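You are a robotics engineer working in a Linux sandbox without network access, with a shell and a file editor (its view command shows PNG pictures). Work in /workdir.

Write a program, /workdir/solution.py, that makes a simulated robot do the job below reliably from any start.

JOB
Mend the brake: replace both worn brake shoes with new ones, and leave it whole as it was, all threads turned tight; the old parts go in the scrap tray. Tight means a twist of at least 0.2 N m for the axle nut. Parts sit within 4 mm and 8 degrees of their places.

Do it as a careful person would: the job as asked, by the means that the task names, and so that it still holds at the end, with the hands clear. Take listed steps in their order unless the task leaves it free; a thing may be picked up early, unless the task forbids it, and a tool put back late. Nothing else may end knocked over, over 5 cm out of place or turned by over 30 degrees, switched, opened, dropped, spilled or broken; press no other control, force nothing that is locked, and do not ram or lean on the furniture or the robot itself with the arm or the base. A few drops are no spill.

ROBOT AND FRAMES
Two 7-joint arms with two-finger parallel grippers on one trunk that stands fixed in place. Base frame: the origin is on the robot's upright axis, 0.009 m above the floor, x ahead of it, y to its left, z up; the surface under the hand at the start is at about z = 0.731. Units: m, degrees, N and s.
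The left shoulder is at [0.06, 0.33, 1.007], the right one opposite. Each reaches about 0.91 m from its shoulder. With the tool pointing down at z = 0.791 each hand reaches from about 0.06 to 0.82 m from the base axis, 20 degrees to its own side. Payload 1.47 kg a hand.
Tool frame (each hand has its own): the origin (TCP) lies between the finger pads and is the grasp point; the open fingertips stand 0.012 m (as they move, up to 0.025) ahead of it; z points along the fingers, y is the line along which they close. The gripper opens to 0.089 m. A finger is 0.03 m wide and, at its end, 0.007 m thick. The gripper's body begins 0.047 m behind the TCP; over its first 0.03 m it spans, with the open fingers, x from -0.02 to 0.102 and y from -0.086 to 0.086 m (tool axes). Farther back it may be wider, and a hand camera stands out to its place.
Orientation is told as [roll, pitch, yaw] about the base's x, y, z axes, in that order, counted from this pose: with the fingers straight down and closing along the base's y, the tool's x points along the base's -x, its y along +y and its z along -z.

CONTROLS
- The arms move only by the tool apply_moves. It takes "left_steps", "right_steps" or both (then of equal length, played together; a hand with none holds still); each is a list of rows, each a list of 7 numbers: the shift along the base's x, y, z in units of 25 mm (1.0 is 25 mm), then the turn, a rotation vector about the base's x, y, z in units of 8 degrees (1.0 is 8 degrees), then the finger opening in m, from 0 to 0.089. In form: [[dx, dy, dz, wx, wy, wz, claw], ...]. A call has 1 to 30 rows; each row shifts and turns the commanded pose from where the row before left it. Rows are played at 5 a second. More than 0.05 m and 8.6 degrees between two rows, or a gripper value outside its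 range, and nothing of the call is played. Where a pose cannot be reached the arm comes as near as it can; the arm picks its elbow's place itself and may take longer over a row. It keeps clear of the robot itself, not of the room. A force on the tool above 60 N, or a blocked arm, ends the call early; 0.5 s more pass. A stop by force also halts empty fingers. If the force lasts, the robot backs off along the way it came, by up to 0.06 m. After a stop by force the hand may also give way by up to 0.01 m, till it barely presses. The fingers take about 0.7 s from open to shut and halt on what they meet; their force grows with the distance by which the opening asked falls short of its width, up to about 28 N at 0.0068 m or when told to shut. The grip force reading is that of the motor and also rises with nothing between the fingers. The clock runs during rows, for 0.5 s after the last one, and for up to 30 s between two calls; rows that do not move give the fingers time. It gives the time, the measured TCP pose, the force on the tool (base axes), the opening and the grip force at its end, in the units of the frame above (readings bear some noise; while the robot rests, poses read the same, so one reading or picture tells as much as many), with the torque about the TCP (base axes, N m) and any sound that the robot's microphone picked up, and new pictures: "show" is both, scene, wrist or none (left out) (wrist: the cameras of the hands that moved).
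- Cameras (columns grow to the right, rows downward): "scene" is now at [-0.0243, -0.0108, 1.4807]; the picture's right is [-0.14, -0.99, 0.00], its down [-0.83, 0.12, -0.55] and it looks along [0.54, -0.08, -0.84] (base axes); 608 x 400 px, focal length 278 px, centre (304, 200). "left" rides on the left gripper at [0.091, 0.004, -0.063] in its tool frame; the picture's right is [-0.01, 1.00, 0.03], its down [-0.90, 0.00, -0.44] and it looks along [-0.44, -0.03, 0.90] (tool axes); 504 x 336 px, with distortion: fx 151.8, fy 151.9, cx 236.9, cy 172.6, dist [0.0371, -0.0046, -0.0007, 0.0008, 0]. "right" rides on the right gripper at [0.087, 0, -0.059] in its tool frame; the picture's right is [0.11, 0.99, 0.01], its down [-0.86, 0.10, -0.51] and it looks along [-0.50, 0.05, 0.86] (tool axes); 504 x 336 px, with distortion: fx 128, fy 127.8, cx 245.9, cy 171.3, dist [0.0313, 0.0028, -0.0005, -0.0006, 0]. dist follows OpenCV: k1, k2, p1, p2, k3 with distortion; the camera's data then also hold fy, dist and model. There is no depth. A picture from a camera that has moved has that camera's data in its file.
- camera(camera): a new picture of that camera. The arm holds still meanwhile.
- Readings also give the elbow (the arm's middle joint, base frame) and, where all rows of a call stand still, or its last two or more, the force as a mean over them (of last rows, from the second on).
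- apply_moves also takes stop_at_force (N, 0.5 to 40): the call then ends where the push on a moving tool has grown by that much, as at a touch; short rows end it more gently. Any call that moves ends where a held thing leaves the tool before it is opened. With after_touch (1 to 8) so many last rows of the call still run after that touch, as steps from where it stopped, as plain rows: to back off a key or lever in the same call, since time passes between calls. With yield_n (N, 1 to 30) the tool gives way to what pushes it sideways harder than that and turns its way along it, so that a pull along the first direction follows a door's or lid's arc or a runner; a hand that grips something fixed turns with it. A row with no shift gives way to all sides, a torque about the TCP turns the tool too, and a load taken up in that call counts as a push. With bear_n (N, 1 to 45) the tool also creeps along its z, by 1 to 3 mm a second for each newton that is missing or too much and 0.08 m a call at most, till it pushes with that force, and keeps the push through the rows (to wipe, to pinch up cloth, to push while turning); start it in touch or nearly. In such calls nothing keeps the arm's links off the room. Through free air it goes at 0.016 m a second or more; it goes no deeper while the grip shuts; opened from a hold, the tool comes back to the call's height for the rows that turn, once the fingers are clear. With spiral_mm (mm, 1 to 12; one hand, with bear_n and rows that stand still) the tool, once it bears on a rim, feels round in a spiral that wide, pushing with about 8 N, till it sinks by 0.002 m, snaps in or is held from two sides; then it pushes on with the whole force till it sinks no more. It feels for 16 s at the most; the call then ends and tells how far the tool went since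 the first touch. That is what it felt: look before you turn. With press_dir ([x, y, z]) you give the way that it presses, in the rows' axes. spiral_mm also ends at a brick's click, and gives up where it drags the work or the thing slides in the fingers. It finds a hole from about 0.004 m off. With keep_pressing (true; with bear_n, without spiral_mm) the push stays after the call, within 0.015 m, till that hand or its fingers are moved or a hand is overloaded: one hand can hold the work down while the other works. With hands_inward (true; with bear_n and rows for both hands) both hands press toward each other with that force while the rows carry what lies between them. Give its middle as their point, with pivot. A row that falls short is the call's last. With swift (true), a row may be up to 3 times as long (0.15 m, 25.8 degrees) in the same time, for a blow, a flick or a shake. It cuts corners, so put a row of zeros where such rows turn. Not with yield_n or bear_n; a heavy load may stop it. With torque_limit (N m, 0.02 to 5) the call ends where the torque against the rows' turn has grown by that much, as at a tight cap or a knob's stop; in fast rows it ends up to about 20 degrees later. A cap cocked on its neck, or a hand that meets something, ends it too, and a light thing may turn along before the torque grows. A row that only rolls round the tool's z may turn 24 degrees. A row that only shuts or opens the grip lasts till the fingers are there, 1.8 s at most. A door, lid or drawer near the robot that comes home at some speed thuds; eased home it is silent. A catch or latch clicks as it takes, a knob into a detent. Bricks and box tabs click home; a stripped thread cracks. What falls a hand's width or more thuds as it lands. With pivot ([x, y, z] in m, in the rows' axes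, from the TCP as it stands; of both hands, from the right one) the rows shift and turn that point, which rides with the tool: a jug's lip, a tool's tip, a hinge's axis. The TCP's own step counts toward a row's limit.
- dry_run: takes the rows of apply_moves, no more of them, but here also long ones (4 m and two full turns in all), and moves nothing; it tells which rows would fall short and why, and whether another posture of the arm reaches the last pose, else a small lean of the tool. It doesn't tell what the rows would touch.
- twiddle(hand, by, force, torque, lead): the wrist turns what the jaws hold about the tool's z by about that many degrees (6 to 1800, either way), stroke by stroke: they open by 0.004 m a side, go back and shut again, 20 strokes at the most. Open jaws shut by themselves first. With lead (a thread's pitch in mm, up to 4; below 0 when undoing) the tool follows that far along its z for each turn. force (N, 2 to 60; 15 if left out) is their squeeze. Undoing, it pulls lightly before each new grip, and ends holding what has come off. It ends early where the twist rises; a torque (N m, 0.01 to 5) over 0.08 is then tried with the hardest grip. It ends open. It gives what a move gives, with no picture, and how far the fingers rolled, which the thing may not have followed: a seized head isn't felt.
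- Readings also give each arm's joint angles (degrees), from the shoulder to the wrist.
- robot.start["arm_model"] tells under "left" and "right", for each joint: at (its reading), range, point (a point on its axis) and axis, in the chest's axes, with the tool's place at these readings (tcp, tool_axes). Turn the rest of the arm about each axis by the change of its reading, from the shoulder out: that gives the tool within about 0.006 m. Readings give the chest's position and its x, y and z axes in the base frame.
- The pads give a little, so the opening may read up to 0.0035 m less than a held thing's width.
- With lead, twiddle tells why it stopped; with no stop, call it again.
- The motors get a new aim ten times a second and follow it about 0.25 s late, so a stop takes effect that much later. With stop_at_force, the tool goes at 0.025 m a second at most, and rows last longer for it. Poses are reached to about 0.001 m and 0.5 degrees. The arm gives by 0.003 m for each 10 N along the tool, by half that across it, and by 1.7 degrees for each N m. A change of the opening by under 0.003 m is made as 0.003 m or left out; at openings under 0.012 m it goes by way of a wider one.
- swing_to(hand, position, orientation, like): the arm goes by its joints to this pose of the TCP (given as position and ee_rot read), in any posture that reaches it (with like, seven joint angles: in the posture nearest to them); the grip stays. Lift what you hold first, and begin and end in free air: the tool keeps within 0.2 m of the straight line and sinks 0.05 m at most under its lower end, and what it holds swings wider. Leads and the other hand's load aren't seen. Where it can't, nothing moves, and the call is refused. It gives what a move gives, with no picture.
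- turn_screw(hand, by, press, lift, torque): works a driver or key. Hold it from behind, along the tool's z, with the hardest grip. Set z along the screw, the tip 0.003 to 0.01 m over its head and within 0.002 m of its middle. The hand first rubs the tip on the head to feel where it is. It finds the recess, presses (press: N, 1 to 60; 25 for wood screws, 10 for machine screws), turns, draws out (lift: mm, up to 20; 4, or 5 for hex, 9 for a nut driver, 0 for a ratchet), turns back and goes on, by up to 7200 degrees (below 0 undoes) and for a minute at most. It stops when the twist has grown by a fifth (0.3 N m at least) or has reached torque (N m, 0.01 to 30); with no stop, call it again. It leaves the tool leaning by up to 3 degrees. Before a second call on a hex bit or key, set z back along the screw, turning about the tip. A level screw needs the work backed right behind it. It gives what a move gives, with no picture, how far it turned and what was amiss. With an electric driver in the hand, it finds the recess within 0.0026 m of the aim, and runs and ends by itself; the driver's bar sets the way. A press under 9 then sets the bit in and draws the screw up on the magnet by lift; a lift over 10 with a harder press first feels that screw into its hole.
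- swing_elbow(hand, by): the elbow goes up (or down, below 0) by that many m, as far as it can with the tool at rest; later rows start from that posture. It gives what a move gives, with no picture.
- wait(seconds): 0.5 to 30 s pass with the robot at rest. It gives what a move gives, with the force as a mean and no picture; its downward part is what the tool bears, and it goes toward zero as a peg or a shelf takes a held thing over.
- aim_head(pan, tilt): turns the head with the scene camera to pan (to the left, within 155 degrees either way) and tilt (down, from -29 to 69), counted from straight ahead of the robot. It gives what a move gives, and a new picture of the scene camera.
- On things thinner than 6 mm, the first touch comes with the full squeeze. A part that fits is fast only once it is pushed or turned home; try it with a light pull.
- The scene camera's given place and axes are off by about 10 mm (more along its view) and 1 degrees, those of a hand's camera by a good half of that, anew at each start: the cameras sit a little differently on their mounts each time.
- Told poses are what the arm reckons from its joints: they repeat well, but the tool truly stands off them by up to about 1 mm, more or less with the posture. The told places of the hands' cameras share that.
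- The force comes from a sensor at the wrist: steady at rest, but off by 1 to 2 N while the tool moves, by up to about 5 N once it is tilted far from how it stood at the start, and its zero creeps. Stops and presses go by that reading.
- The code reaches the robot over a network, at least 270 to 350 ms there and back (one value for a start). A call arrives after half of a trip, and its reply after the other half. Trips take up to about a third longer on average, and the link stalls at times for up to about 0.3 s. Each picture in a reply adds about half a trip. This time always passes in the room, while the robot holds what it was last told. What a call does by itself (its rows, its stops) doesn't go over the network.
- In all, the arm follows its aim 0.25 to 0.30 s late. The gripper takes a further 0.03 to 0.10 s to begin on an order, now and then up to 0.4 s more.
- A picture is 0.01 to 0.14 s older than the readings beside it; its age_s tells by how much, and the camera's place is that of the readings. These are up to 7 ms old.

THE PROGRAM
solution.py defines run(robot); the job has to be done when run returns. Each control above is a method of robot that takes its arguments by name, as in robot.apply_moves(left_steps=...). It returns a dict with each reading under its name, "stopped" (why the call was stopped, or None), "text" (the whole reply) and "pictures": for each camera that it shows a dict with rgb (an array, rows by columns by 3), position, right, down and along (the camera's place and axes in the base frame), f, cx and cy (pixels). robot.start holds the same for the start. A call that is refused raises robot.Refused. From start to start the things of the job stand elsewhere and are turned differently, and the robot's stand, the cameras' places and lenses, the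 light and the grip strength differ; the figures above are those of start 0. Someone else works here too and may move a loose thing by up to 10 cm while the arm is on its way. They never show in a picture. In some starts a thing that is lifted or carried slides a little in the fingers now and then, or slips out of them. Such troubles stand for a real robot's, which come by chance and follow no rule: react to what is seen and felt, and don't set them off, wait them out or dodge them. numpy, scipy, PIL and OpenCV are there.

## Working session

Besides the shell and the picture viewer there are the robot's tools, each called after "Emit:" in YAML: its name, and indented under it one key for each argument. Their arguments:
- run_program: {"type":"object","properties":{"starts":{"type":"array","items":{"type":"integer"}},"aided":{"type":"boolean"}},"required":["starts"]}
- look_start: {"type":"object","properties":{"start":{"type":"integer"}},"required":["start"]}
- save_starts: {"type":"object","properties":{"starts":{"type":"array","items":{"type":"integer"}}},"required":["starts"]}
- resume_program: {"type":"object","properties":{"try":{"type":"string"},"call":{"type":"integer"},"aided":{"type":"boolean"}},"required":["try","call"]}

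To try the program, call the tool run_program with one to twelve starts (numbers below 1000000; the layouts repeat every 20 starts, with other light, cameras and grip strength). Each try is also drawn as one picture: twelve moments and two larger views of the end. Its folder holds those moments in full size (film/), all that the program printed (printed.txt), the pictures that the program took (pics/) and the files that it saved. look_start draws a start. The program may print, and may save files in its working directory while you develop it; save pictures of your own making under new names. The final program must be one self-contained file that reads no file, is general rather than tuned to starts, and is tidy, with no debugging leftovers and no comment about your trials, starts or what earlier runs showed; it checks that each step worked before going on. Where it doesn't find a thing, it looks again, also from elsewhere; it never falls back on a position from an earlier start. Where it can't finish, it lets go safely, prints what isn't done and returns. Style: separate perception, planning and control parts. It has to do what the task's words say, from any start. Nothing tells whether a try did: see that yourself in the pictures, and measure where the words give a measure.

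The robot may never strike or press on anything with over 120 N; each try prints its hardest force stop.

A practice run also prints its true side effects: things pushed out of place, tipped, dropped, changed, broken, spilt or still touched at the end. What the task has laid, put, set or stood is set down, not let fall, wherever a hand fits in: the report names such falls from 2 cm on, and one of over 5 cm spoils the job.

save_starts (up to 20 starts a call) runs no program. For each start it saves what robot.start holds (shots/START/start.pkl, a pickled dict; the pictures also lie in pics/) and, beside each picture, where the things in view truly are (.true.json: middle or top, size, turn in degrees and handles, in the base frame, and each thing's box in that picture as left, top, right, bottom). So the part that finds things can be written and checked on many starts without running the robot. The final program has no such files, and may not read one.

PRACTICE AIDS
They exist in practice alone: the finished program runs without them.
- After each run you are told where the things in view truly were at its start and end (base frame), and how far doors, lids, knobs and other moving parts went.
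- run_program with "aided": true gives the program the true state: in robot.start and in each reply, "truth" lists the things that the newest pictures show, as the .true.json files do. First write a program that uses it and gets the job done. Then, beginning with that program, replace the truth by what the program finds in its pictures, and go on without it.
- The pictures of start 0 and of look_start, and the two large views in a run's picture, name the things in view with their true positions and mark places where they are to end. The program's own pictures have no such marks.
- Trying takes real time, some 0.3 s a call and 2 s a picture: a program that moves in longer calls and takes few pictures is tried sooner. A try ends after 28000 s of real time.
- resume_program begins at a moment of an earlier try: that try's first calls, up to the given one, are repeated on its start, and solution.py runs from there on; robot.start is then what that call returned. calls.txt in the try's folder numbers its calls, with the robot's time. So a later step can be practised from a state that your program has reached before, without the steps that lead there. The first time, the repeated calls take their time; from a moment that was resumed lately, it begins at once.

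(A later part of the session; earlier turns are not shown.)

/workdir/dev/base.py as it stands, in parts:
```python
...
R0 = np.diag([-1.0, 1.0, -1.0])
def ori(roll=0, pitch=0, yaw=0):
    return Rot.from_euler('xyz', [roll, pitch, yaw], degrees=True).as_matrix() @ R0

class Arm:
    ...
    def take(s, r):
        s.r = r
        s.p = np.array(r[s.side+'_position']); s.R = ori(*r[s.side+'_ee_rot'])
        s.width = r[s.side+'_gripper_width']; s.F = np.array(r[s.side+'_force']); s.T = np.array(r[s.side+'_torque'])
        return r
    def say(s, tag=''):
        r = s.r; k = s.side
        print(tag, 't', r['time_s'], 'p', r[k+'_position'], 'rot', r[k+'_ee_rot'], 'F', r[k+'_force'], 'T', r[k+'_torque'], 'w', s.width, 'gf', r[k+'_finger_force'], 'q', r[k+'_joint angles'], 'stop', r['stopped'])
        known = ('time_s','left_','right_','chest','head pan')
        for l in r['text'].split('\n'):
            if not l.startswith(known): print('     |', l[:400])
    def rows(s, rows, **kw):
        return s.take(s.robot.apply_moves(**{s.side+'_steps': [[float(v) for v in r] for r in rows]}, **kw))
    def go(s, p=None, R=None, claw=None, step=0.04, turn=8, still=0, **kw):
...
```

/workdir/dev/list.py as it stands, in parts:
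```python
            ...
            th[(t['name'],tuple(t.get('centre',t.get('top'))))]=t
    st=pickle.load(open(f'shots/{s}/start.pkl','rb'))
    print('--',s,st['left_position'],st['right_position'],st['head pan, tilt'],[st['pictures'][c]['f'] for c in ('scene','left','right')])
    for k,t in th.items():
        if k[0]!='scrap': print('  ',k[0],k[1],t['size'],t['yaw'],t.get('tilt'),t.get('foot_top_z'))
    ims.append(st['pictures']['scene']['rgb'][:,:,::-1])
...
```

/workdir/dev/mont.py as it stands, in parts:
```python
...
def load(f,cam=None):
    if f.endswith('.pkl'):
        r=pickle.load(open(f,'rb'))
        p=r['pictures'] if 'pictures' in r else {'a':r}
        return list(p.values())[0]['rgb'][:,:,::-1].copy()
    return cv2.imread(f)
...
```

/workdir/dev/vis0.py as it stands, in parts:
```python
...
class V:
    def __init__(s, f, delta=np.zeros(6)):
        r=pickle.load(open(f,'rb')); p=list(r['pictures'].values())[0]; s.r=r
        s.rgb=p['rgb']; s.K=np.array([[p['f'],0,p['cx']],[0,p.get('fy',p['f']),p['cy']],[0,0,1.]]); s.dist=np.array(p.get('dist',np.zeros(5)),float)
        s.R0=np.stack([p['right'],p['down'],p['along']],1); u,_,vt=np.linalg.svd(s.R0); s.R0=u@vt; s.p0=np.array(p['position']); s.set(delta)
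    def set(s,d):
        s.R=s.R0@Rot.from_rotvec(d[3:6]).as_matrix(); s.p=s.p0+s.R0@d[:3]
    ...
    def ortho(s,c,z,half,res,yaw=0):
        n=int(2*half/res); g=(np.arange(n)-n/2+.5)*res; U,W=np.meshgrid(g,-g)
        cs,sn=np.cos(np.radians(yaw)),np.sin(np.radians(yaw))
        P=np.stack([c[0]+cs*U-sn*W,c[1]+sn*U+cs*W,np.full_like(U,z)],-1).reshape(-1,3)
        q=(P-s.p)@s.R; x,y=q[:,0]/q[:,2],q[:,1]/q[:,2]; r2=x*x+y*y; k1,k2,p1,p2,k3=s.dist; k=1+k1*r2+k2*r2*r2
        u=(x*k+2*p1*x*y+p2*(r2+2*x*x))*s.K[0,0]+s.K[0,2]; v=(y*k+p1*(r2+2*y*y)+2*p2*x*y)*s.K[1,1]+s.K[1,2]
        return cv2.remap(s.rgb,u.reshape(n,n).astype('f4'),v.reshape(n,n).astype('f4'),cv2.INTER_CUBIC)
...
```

View /workdir/dev/m.png

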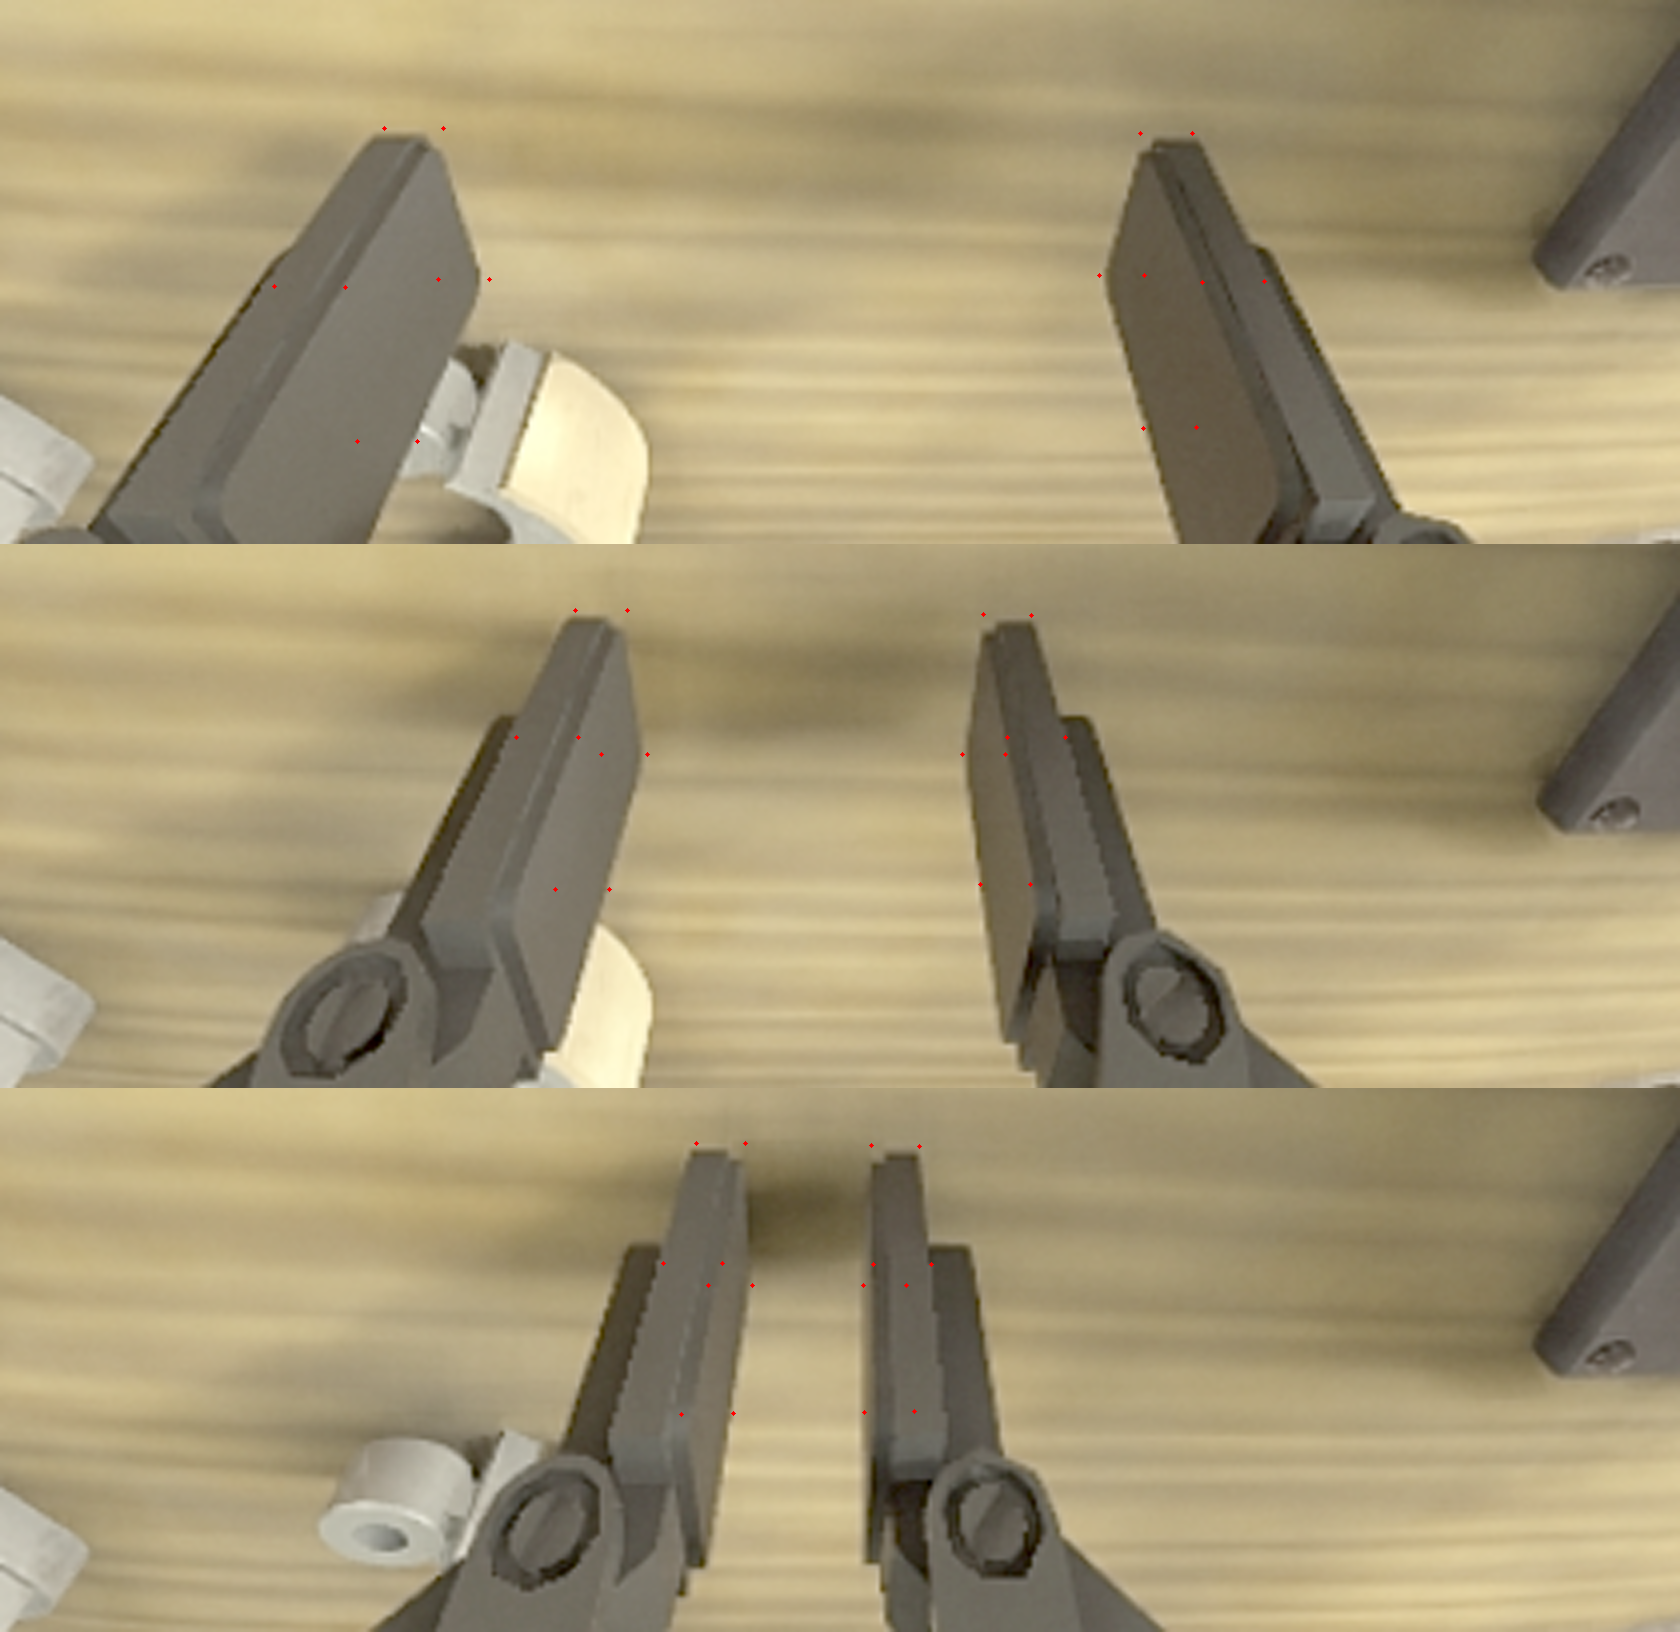

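```bash
cd /workdir; cat > dev/t2.py <<'E'
import sys; sys.path.insert(0,'dev')
from vis0 import *
from scipy import ndimage as ndi
# photometric calibration on the bench plane
def planar(vs,c,z0,d0,half=0.3,res=0.0015):
    x=np.r_[d0,z0]
    def imgs(x,sig):
        out=[]
        for v in vs:
            v.set(x[:6]); rgb=v.rgb
            g=np.log(rgb.astype('f4').sum(2)+20); m=np.ones_like(g); m[225:]=0; m[:3]=0; m[:,:3]=0; m[:,-3:]=0
            v.rgb=np.dstack([g,m]); o=v.ortho(c,x[6],half,res); v.rgb=rgb
            out.append((cv2.GaussianBlur(o[...,0],(0,0),sig)-cv2.GaussianBlur(o[...,0],(0,0),sig*3),cv2.erode((o[...,1]>0.99).astype('u1'),np.ones((19,19)))>0))
        return out
    n=int(2*half/res); g=(np.arange(n)-n/2+.5)*res; U,W=np.meshgrid(g,-g)
    near=[np.hypot(c[0]+U-v.p[0],c[1]+W-v.p[1])<1.3*(v.p[2]-z0) for v in vs]
    for sig in (3,2,2,1.3,1.3,1.3,1.3):
        I=imgs(x,sig); J=np.stack([[ (a[0]-b[0])/0.0004 for a,b in zip(imgs(x+0.0002*e,sig),imgs(x-0.0002*e,sig))] for e in np.eye(7)],-1)
        A=np.zeros((7,7)); bb=np.zeros(7)
        for i,j in itertools.combinations(range(len(vs)),2):
            m=I[i][1]&I[j][1]&near[i]&near[j]; r=I[i][0]-I[j][0]
            w=1/(cv2.GaussianBlur(r*r,(0,0),5)+0.004**2)**2
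            Jm=(J[i]-J[j])[m]; A+=Jm.T@(Jm*w[m,None]); bb+=Jm.T@(r*w)[m]
        x=x-np.linalg.solve(A,bb)
    print((x*1000).round(2))
    return x
if __name__=='__main__':
    d=np.array([1.0,-2.6,6.5,12,13,0])/1000
    planar([V(f'runs/008_start9/in{i}.pkl') for i in range(6)],(0.4,-0.05),0.737,d)
    planar([V(f'runs/006_start9/in{i}.pkl') for i in range(5)],(0.4,-0.05),0.737,d)
    planar([V(f'runs/004_start9/{n}.pkl') for n in 'drum drum2 shoeA shoeA2 shoeB'.split()],(0.4,-0.1),0.737,d)
E
time python3 dev/t2.py
```

```text
[  2.93  -1.9    6.17  12.53   5.5    6.24 737.84]
[  1.95  -1.44   5.65  14.64   9.1    3.07 737.52]
[  0.77  -2.27   5.57  11.3   10.08   4.24 738.13]/workdir/dev/vis0.py:25: RuntimeWarning: overflow encountered in cast
  return cv2.remap(s.rgb,u.reshape(n,n).astype('f4'),v.reshape(n,n).astype('f4'),cv2.INTER_CUBIC)

real	0m24.764s
user	0m47.960s
sys	0m0.639s
```

```bash
cd /workdir; cat > dev/t3.py <<'E'
import sys; sys.path.insert(0,'dev')
from vis0 import *
d=np.array([1.9,-2.0,5.8,12.5,8.5,4.5])/1000
def grid(f,c,z,half,yaw,n=900,gam=1):
    res=2*half/n; im=V(f,d).ortho(c,z,half,res,yaw)[:,:,::-1].copy(); im=((im/255.)**gam*255).astype('u1'); o=im.copy()
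    for k in range(-int(half*100),int(half*100)+1):
        p=int(n/2+k*0.01/res); cv2.line(o,(p,0),(p,n),(255,255,0),1); cv2.line(o,(0,p),(n,p),(255,255,0),1)
    im=cv2.addWeighted(im,0.7,o,0.3,0)
    for k in range(-int(half*100),int(half*100)+1):
        p=int(n/2+k*0.01/res); cv2.putText(im,str(k*10),(p+2,12),0,0.4,(0,0,255)); cv2.putText(im,str(-k*10),(2,p-2),0,0.4,(0,0,255))
    return cv2.resize(im,(n,n))
if __name__=='__main__':
    a=grid('runs/004_start9/shoeA.pkl',(0.532,-0.266),0.7605,0.065,76)
    b=grid('runs/007_start9/in0.pkl',(0.401,-0.002),0.7925,0.075,-91,gam=0.55)
    c=grid('runs/008_start9/in0.pkl',(0.401,-0.002),0.7695,0.085,-91,gam=0.7)
    e=grid('runs/006_start9/in0.pkl',(0.401,-0.002),0.792,0.075,-91,gam=0.6)
    cv2.imwrite('dev/m.png',np.vstack([np.hstack([a,b]),np.hstack([c,e])]))
E
python3 dev/t3.py
```

```text
(no output)
```

View /workdir/dev/m.png

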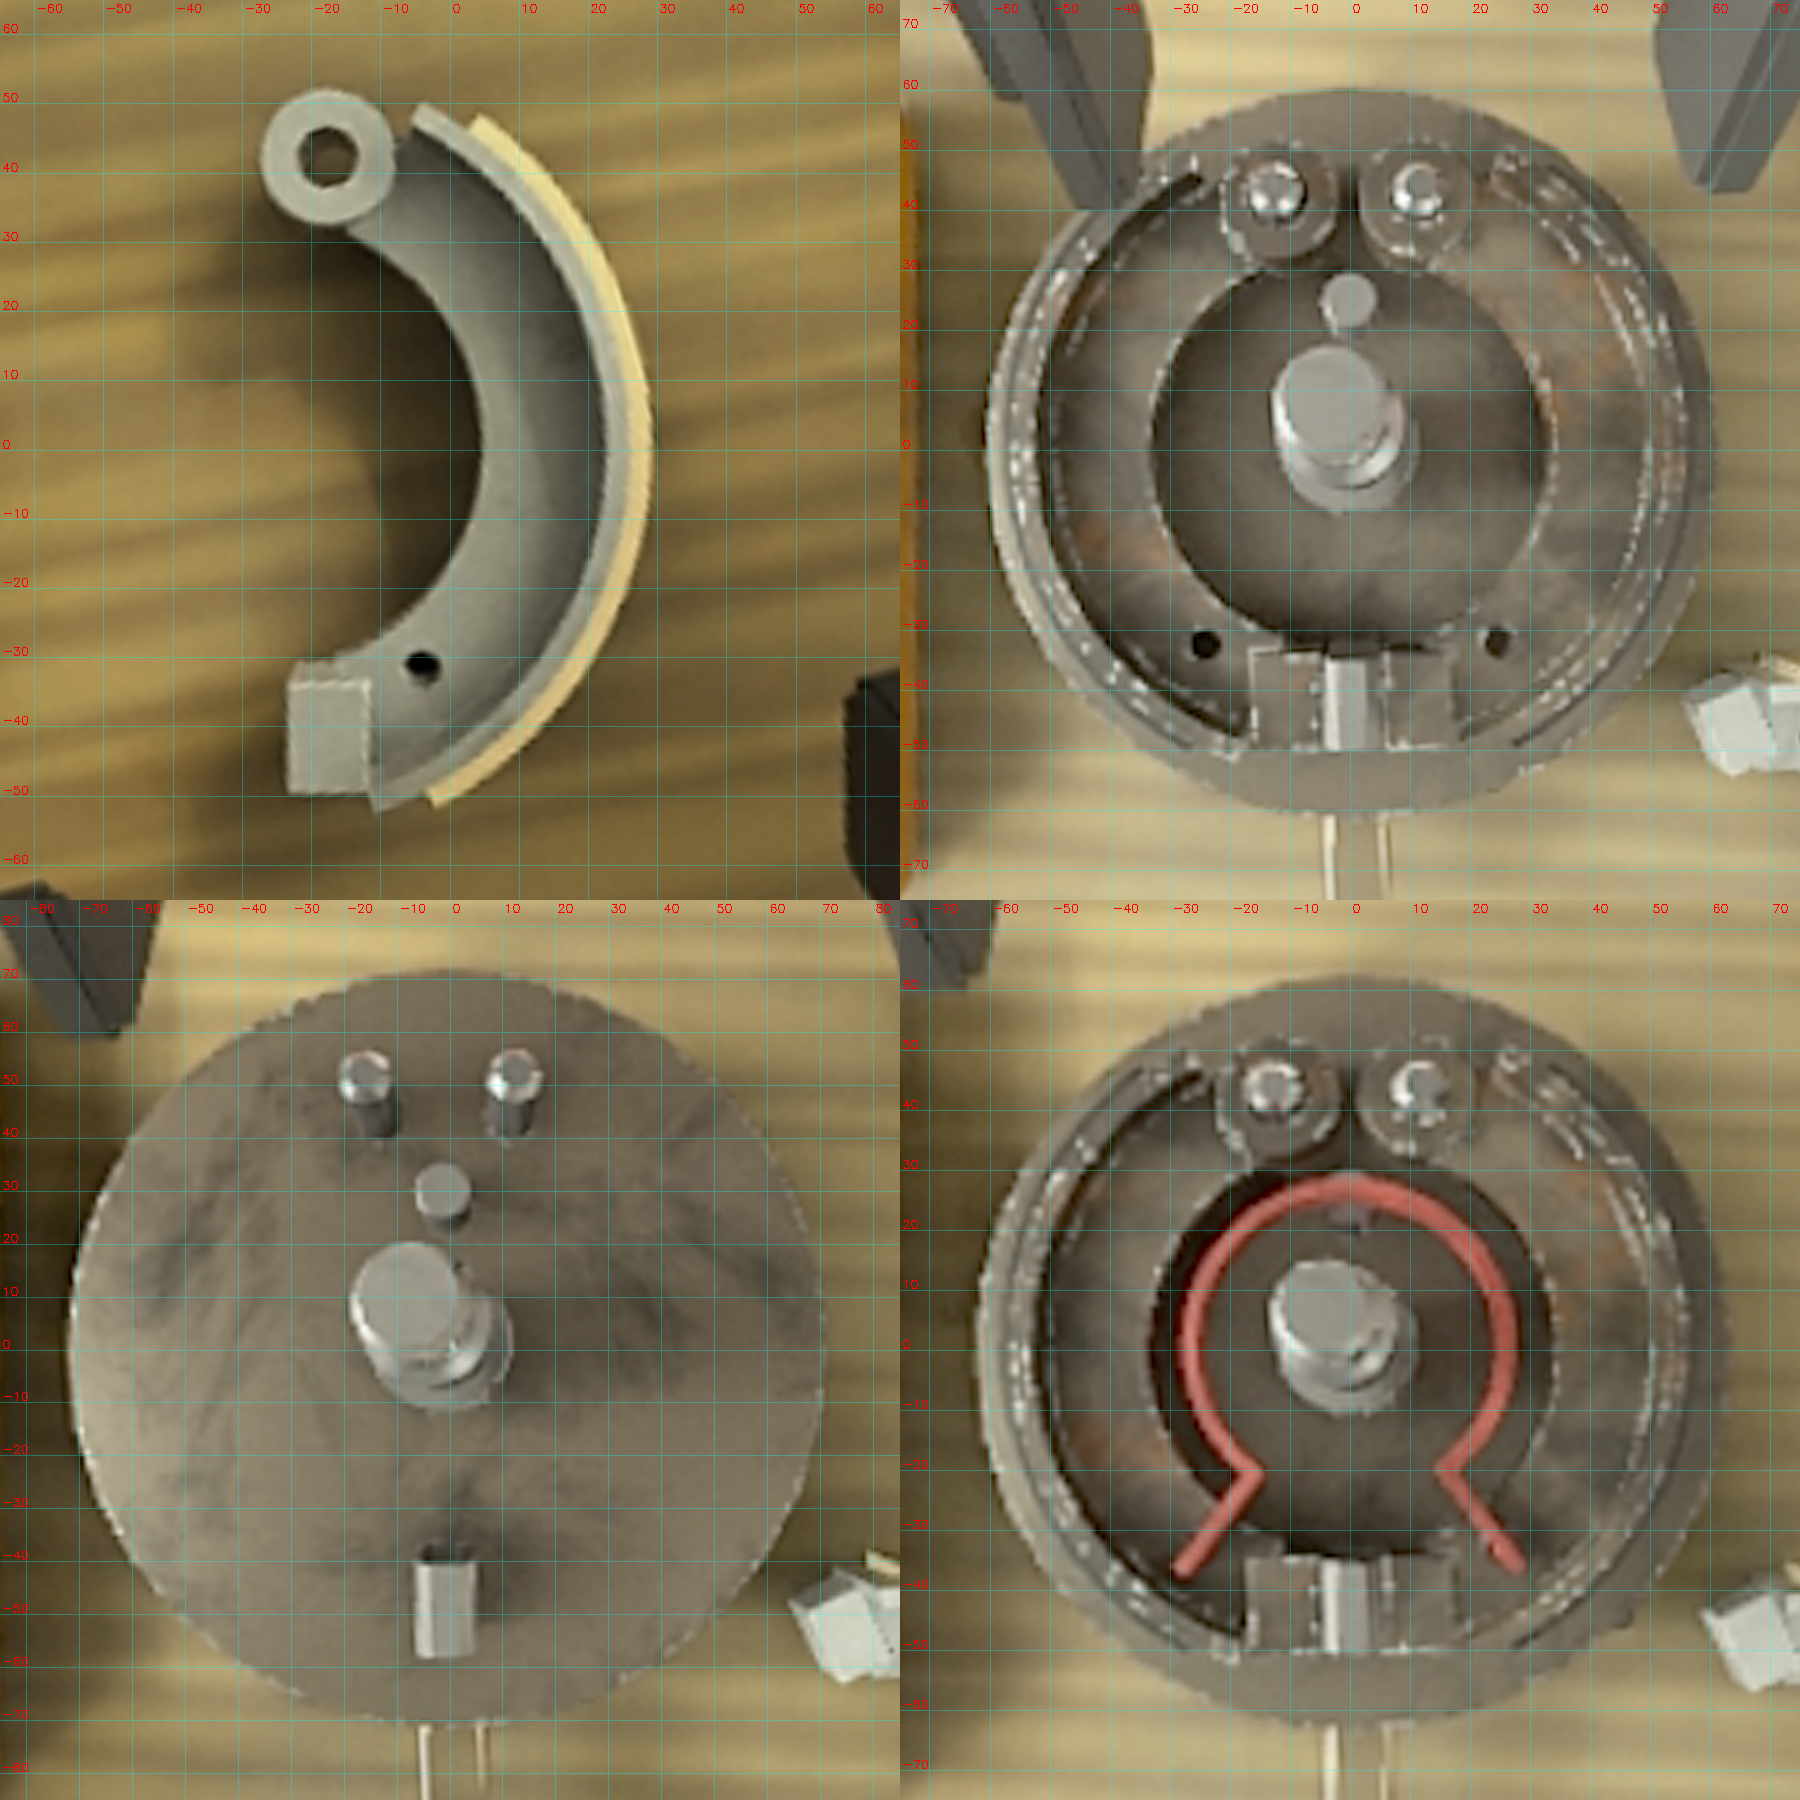

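```bash
cd /workdir; cat > dev/t4.py <<'E'
import sys,json; sys.path.insert(0,'dev')
from vis0 import *
out=[]
for s in range(20):
    st=pickle.load(open(f'shots/{s}/start.pkl','rb')); pickle.dump({'pictures':{'a':st['pictures']['scene']}},open('/tmp/a.pkl','wb'))
    t=[t for t in json.load(open(f'shots/{s}/pics/000_scene.true.json'))['things'] if 'drum' in t['name']][0]
    z=t['foot_top_z'][0]-0.035; v=V('/tmp/a.pkl'); res=0.0025
    im=v.ortho(t['centre'],z,0.5,res,t['yaw'])[60:340,:,::-1].copy()
    cs,sn=np.cos(np.radians(t['yaw'])),np.sin(np.radians(t['yaw']))
    for sy in (-0.33,0.33):
        d=np.array([0.06,sy])-t['centre'][:2]; u,w=cs*d[0]+sn*d[1],-sn*d[0]+cs*d[1]
        for r in (0.27,0.70): cv2.circle(im,(int(200+u/res),int(140-w/res)),int(r/res),(0,255,0) if sy<0 else (255,0,0),1)
    for k in range(-4,5):
        for j in range(-3,4): cv2.circle(im,(200+40*k,140+40*j),1,(255,255,0),-1)
    cv2.putText(im,str(s),(3,20),0,0.7,(0,255,255),2); out.append(im)
cv2.imwrite('dev/m.png',np.vstack([np.hstack(out[i:i+4]) for i in range(0,20,4)]))
E
python3 dev/t4.py
```

```text
(no output)
```

View /workdir/dev/m.png

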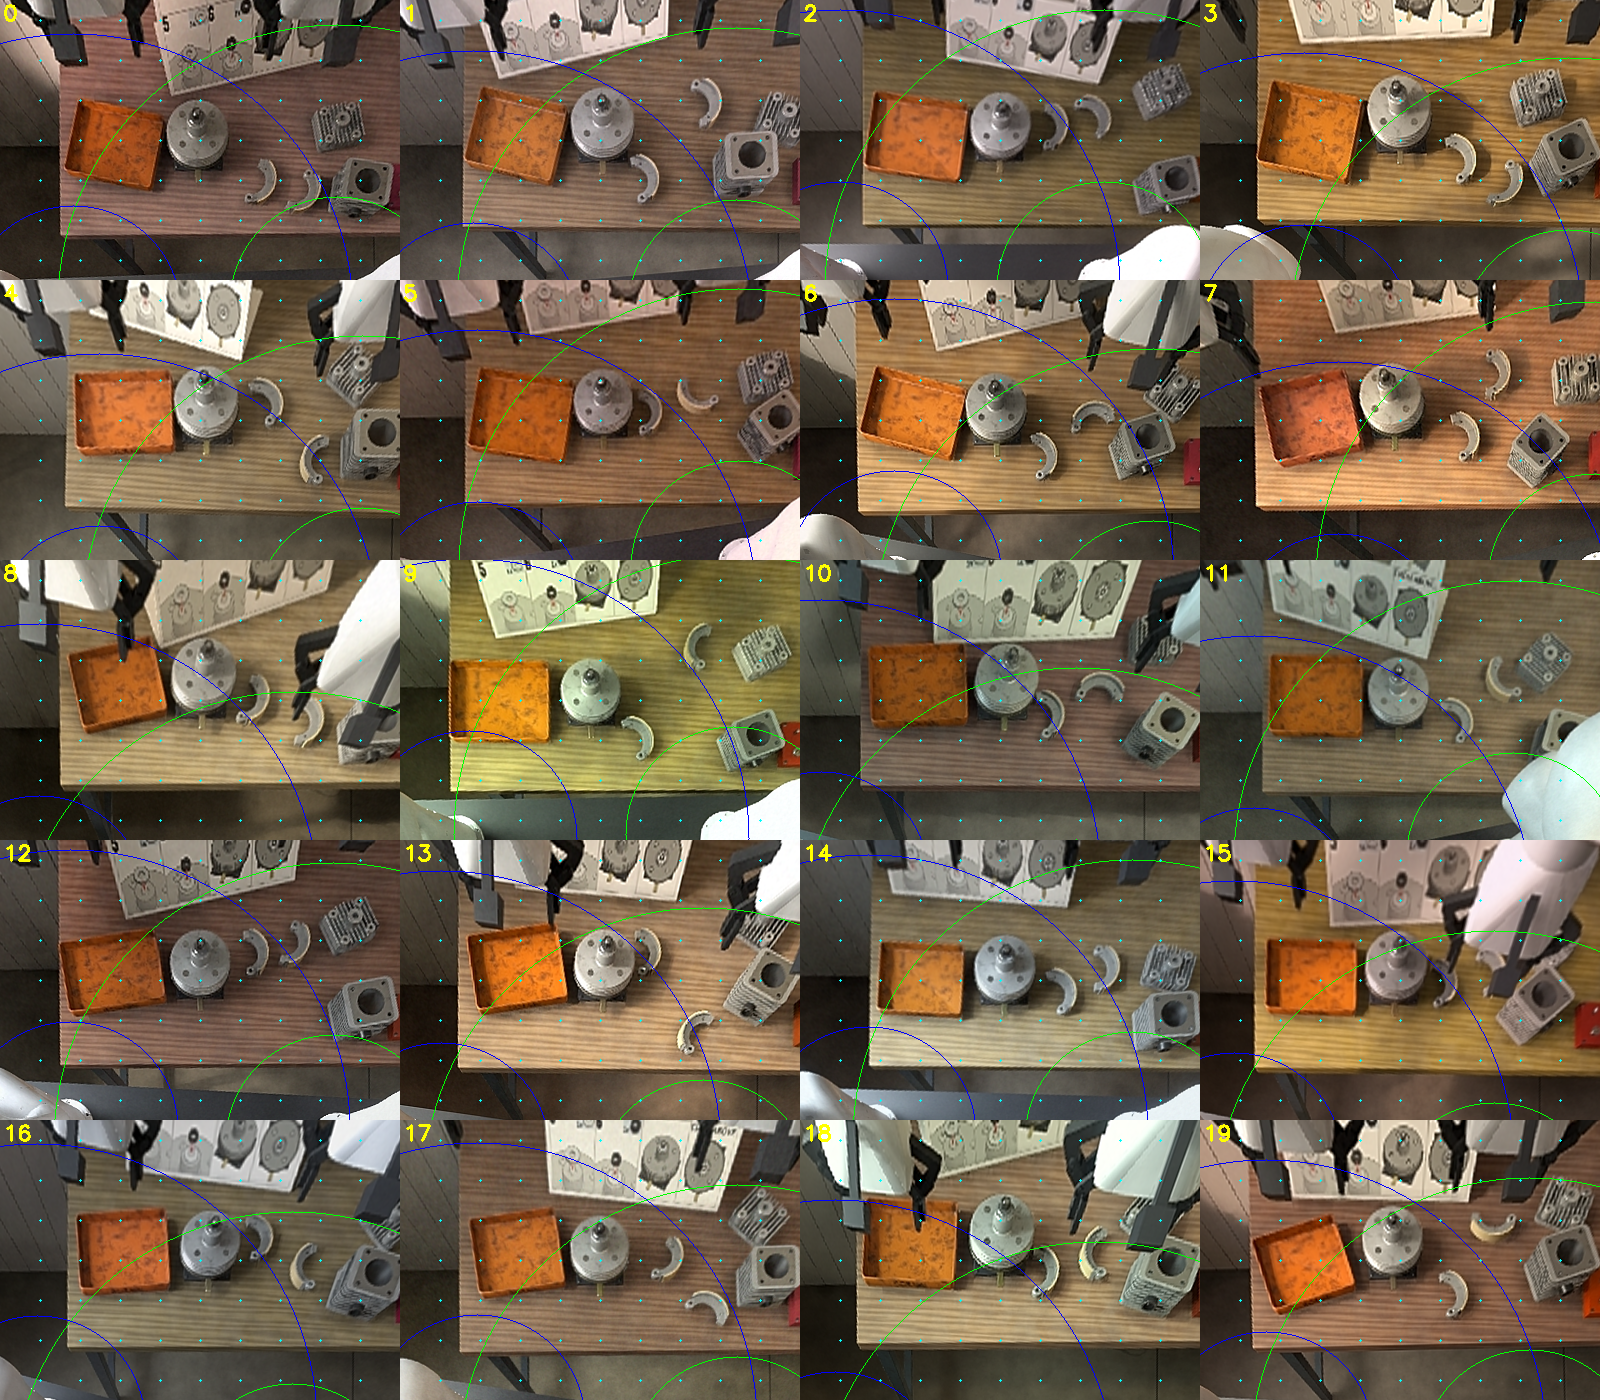

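Emit:
save_starts:
  starts: [28,38,58,29,48,20]

```text
shots/28: start.pkl, pics/000_scene.true.json, pics/000_right.true.json, pics/000_left.true.json
shots/38: start.pkl, pics/000_scene.true.json, pics/000_right.true.json, pics/000_left.true.json
shots/58: start.pkl, pics/000_scene.true.json, pics/000_right.true.json, pics/000_left.true.json
shots/29: start.pkl, pics/000_scene.true.json, pics/000_right.true.json, pics/000_left.true.json
shots/48: start.pkl, pics/000_scene.true.json, pics/000_right.true.json, pics/000_left.true.json
shots/20: start.pkl, pics/000_scene.true.json, pics/000_right.true.json, pics/000_left.true.json
```

```bash
cd /workdir; sleep 2; python3 - <<'E'
import json,pickle
for s in (8,28,48,18,38,58,9,29,0,20):
    th={}
    for c in ('scene','left','right'):
        for t in json.load(open(f'shots/{s}/pics/000_{c}.true.json'))['things']:
            th[(t['name'],tuple(t.get('centre',t.get('top'))))]=t
    print(s,[(k[0][-5:],k[1],t['size'][0],t['yaw'],t['tilt']) for k,t in th.items() if k[0] in ('new brake shoe','ribbed alloy drum','axle nut','scrap tray')])
E
cat > dev/kin.py <<'E'
import pickle,numpy as np,sys
sys.path.insert(0,'dev')
from base import *
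st=pickle.load(open('shots/9/start.pkl','rb'))
for side in ('left','right'):
    m=st['arm_model'][side]
    T=np.eye(4)
    for i in range(7):
        ax=np.array(m['axis'][i]); pt=np.array(m['point'][i])
        print(side,i,(T[:3,:3]@pt+T[:3,3]).round(4),(T[:3,:3]@ax).round(3))
        R=Rot.from_rotvec(ax*np.radians(0-m['at'][i])).as_matrix(); S=np.eye(4); S[:3,:3]=R; S[:3,3]=pt-R@pt; T=T@S
    print((T[:3,:3]@m['tcp']+T[:3,3]).round(4),(T[:3,:3]@np.array(m['tool_axes']).T).round(3))
E
python3 dev/kin.py
```

```text
8 [(' shoe', (0.641, -0.199, 0.756), 0.06, -83.0, 0), (' shoe', (0.659, -0.059, 0.756), 0.06, -93.0, 180), (' drum', (0.655, 0.073, 0.81), 0.144, -75.0, 0), ('e nut', (0.655, 0.073, 0.855), 0.019, -110.0, 0)]
28 [(' shoe', (0.641, -0.199, 0.756), 0.06, -83.0, 0), (' shoe', (0.659, -0.059, 0.756), 0.06, -93.0, 180), (' drum', (0.655, 0.073, 0.81), 0.144, -75.0, 0), ('e nut', (0.655, 0.073, 0.855), 0.019, -110.0, 0), (' tray', (0.612, 0.273, 0.757), 0.208, -63.0, 0)]
48 [(' shoe', (0.641, -0.199, 0.756), 0.06, -83.0, 0), (' shoe', (0.659, -0.059, 0.756), 0.06, -93.0, 180), (' drum', (0.655, 0.073, 0.81), 0.144, -75.0, 0), ('e nut', (0.655, 0.073, 0.855), 0.019, -110.0, 0), (' tray', (0.612, 0.273, 0.757), 0.208, -63.0, 0)]
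18 [(' shoe', (0.683, -0.215, 0.743), 0.06, 95.0, 0), (' shoe', (0.623, -0.106, 0.743), 0.06, -80.0, 180), (' drum', (0.667, 0.01, 0.798), 0.144, -81.0, 0), ('e nut', (0.667, 0.01, 0.842), 0.019, 108.0, 0), (' tray', (0.638, 0.222, 0.746), 0.219, -84.0, 0)]
38 [(' shoe', (0.683, -0.215, 0.743), 0.06, 95.0, 0), (' shoe', (0.623, -0.106, 0.743), 0.06, -80.0, 180), (' drum', (0.667, 0.009, 0.798), 0.144, -81.0, 0), ('e nut', (0.667, 0.009, 0.842), 0.019, 108.0, 0)]
58 [(' shoe', (0.683, -0.215, 0.743), 0.06, 95.0, 0), (' shoe', (0.623, -0.106, 0.743), 0.06, -80.0, 180), (' drum', (0.667, 0.01, 0.798), 0.144, -81.0, 0), ('e nut', (0.667, 0.01, 0.842), 0.019, 108.0, 0)]
9 [(' shoe', (0.532, -0.266, 0.748), 0.057, 76.0, 0), (' shoe', (0.31, -0.119, 0.748), 0.057, -65.0, 180), (' drum', (0.401, -0.002, 0.8), 0.137, -91.0, 0), ('e nut', (0.401, -0.002, 0.842), 0.018, 44.0, 0), (' tray', (0.396, 0.218, 0.75), 0.237, -91.0, 0)]
29 [(' shoe', (0.532, -0.266, 0.748), 0.057, 76.0, 0), (' shoe', (0.31, -0.119, 0.748), 0.057, -65.0, 180), (' drum', (0.401, -0.002, 0.8), 0.137, -91.0, 0), ('e nut', (0.401, -0.002, 0.842), 0.018, 44.0, 0), (' tray', (0.396, 0.218, 0.75), 0.237, -91.0, 0)]
0 [(' shoe', (0.349, -0.26, 0.743), 0.059, -124.0, 0), (' shoe', (0.379, -0.156, 0.743), 0.059, -112.0, 180), (' drum', (0.483, 0.0, 0.797), 0.143, -92.0, 0), ('e nut', (0.483, 0.0, 0.84), 0.019, 61.0, 0), (' tray', (0.485, 0.204, 0.744), 0.216, -104.0, 0)]
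20 [(' shoe', (0.349, -0.26, 0.743), 0.059, -124.0, 0), (' shoe', (0.379, -0.156, 0.743), 0.059, -112.0, 180), (' drum', (0.483, 0.0, 0.797), 0.143, -92.0, 0), ('e nut', (0.483, 0.0, 0.84), 0.019, 61.0, 0), (' tray', (0.485, 0.204, 0.744), 0.216, -104.0, 0)]
left 0 [0.06 0.33 0.  ] [ 0.  0. -1.]
left 1 [0.06 0.33 0.  ] [-0.  1.  0.]
left 2 [0.06  0.33  0.293] [ 0.  0. -1.]
left 3 [0.1124 0.33   0.293 ] [-0.  1. -0.]
left 4 [0.0349 0.3301 0.6355] [-0. -0. -1.]
left 5 [0.0349 0.3301 0.6355] [-0.  1. -0.]
left 6 [-0.0411  0.33    0.7326] [-0. -0. -1.]
[-0.0411  0.33    0.8824] [[-1.  0.  0.]
 [-0. -1.  0.]
 [ 0.  0.  1.]]
right 0 [ 0.06 -0.33  0.  ] [0. 0. 1.]
right 1 [ 0.06 -0.33  0.  ] [0. 1. 0.]
right 2 [ 0.06   -0.3299  0.293 ] [ 0. -0.  1.]
right 3 [ 0.1125 -0.33    0.293 ] [ 0.  1. -0.]
right 4 [ 0.0351 -0.33    0.6354] [-0.  0.  1.]
right 5 [ 0.0351 -0.33    0.6354] [ 0.  1. -0.]
right 6 [-0.041  -0.3299  0.7324] [-0.  0.  1.]
[-0.041  -0.3299  0.8821] [[-1. -0. -0.]
 [ 0. -1.  0.]
 [-0.  0.  1.]]
```

```bash
cd /workdir; cat >> dev/base.py <<'E'
def fk(m, q):
    T = np.eye(4)
    for i in range(7):
        ax = np.array(m['axis'][i]); pt = np.array(m['point'][i])
        R = Rot.from_rotvec(ax*np.radians(q[i]-m['at'][i])).as_matrix(); S = np.eye(4); S[:3,:3] = R; S[:3,3] = pt-R@pt; T = T@S
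    return T[:3,:3]@m['tcp']+T[:3,3]+[0,0,1.007], T[:3,:3]@np.array(m['tool_axes']).T
def ik(m, side, p, R):
    from scipy.optimize import least_squares
    sg = 1 if side=='right' else -1
    az = np.degrees(np.arctan2(p[1]+sg*0.33, p[0]-0.06)); yaw = np.degrees(np.arctan2(-R[0,1], R[1,1]))
    q0 = np.array([sg*az, 20, 0, 110, 0, 50, (sg*(az-yaw)+360)%360-180])
    def f(q):
        P, Q = fk(m, q); return np.r_[(P-p)*1000, Rot.from_matrix(Q@R.T).as_rotvec(degrees=True), q[2]]
    return least_squares(f, q0).x
def swing(a, p, R):
    q = ik(ARM[a.side], a.side, np.array(p), R)
    e = Rot.from_matrix(R@R0.T).as_euler('xyz', degrees=True)
    a.take(a.robot.swing_to(hand=a.side, position=[float(v) for v in p], orientation=e.tolist(), like=q.tolist())); print('want', q.round(1))
E
python3 - <<'E'
import pickle
st=pickle.load(open('/workdir/shots/9/start.pkl','rb'))
open('/workdir/dev/base.py','a').write('ARM = '+repr(st['arm_model'])+'\n')
E
cat > dev/x6.py <<'E'
def run(robot):
    print(robot.start.keys())
    a = Arm(robot, 'right'); b = Arm(robot, 'left')
    swing(a,[0.45,-0.15,0.93],ori(0,0,-90)); a.say('swing')
    for i in range(2): a.rows([[0]*6+[0.089]]); a.say('still')
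    for i in range(10): a.rows([[0.008,0,0,0,0,0,0.089]]); a.say('dx .2')
    for i in range(6): a.rows([[-0.008,0,0,0,0,0,0.089]]); a.say('dx -.2')
    for i in range(6): a.rows([[0,0,0,0,0,0.025,0.089]]); a.say('yaw .2')
    for i in range(6): a.go([0.40,0.0,0.92],ori(0,0,-180)); a.say('go')
    for i in range(4): a.go([0.40,0.0,0.90],ori(0,0,-180)); a.say('down')
    swing(a,[0.45,-0.15,0.93],ori(0,0,0)); a.say('swing')
    swing(a,[0.45,-0.15,0.93],ori(0,0,60)); a.say('swing')
    swing(a,[0.70,-0.6,0.93],ori(0,0,-90)); a.say('swing')
    print(robot.dry_run(right_steps=[[0,0,1,0,0,0,0.089]]*4))
E
cat dev/base.py dev/x6.py > solution.py; tail -1 runs/008_start9/calls.txt
```

```text
223 507.8 s apply_moves
```

Emit:
resume_program:
  try: "runs/008_start9"
  call: 223
  aided: true

```text
start 9: the program ran to its end; ended at 569 s after 39 calls; force stops 0; side effects: none; picture: runs/010_start9/film.png
truly, at the start (base frame, m): new brake shoe middle [0.532, -0.266, 0.748], turned 76.0 degrees; new brake shoe middle [0.31, -0.119, 0.748], turned -65.0 degrees; ribbed alloy drum middle [0.401, -0.002, 0.8], turned -91.0 degrees; axle washer middle [0.401, -0.002, 0.833], turned -91.0 degrees; axle nut middle [0.401, -0.002, 0.842], turned 44.0 degrees; scrap top [0.396, 0.218, 0.741], turned -91.0 degrees; scrap tray middle [0.396, 0.218, 0.75], turned -91.0 degrees; brake leaflet middle [0.683, 0.045, 0.864], turned -81.0 degrees; cylinder barrel middle [0.275, -0.378, 0.777], turned -71.0 degrees
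truly, at the end (base frame, m): new brake shoe middle [0.532, -0.266, 0.748], turned 76.0 degrees; new brake shoe middle [0.31, -0.119, 0.748], turned -65.0 degrees; horseshoe return spring middle [0.493, -0.139, 0.741], turned -91.0 degrees; ribbed alloy drum middle [0.396, 0.2, 0.771], turned -91.0 degrees; axle washer middle [0.39, -0.27, 0.739], turned -91.0 degrees; axle nut middle [0.32, -0.231, 0.742], turned -89.0 degrees; worn brake shoe middle [0.256, 0.02, 0.762], turned -100.0 degrees; worn brake shoe middle [0.264, 0.139, 0.765], turned 94.0 degrees; scrap top [0.396, 0.218, 0.741], turned -91.0 degrees; engine leaflet middle [0.679, -0.821, 0.864], turned -92.0 degrees; cylinder head middle [0.512, -0.424, 0.759], turned -66.0 degrees; scrap tray middle [0.396, 0.218, 0.75], turned -91.0 degrees
tops so far: 1
want [ -22.9   55.1   -0.    40.2   -0.    84.7 -112.9]
swing t 568.2 p [0.7002, -0.6004, 0.9306] rot [0.1, -0.1, -89.7] F [-0.3, 1.7, 1.1] T [-0.11, -0.08, 0.07] w 0.0887 gf 0.2 q [-23.8, 54.9, 2.5, 40.6, -2.1, 84.4, -112.5] stop None
     | stops so far: 1
{'stopped': None, 'text': 'right hand would fall short: row 2, 3, 4 (row 2: the arm is stretched; short by 0.018 m and 0.0 degrees; no clear posture reaches the last pose from here; it does with the tool turned by [0.0, -30.0, 0.0] degrees about the base axes)', 'right hand would fall short': 'row 2, 3, 4 (row 2: the arm is stretched; short by 0.018 m and 0.0 degrees; no clear posture reaches the last pose from here; it does with the tool turned by [0.0, -30.0, 0.0] degrees about the base axes)', 'truth': [{'name': 'new brake shoe', 'centre': [0.532, -0.266, 0.748], 'size': [0.057, 0.109, 0.023], 'yaw': 76.0, 'tilt': 0, 'foot_top_z': [0.737, 0.76]}, {'name': 'new brake shoe', 'centre': [0.31, -0.119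, 0.748], 'size': [0.057, 0.109, 0.023], 'yaw': -65.0, 'tilt': 180, 'foot_top_z': [0.737, 0.76]}, {'name': 'horseshoe return spring', 'centre': [0.493, -0.139, 0.741], 'size': [0.059, 0.066, 0.016], 'yaw': -91.0, 'tilt': 7, 'foot_top_z': [0.73, 0.753]}, {'name': 'ribbed alloy drum', 'centre': [0.396, 0.2, 0.771], 'size': [0.137, 0.137, 0.06], 'yaw': -91.0, 'tilt': 0, 'foot_top_z': [0.741, 0.8]}, {'name': 'axle washer', 'centre': [0.39, -0.27, 0.739], 'size': [0.03, 0.03, 0.005], 'yaw': -91.0, 'tilt': 0, 'foot_top_z': [0.737, 0.742]}, {'name': 'axle nut', 'centre': [0.32, -0.231, 0.742], 'size': [0.018, 0.021, 0.01], 'yaw': -89.0, 'tilt': 0, 'foot_top_z': [0.737, 0.747]}, {'name': 'worn brake shoe', 'centre': [0.256, 0.02, 0.762], 'size': [0.057, 0.109, 0.023], 'yaw': -100.0, 'tilt': 21, 'foot_top_z': [0.729, 0.794]}, {'name': 'worn brake shoe', 'centre': [0.264, 0.139, 0.765], 'size': [0.057, 0.109, 0.023], 'yaw': 94.0, 'tilt': 157, 'foot_top_z': [0.731, 0.799]}, {'name': 'scrap', 'top': [0.396, 0.218, 0.741], 'size': [0.23, 0.182], 'yaw': -91.0}, {'name': 'engine leaflet', 'centre': [0.679, -0.821, 0.864], 'size': [0.402, 0.184, 0.254], 'yaw': -92.0, 'tilt': 0, 'foot_top_z': [0.737, 0.991]}, {'name': 'cylinder head', 'centre': [0.512, -0.424, 0.759], 'size': [0.108, 0.096, 0.044], 'yaw': -66.0, 'tilt': 0, 'foot_top_z': [0.737, 0.781]}, {'name': 'scrap tray', 'centre': [0.396, 0.218, 0.75], 'size': [0.237, 0.189, 0.027], 'yaw': -91.0, 'tilt': 0, 'foot_top_z': [0.737, 0.764]}], 'pictures': {}}
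```

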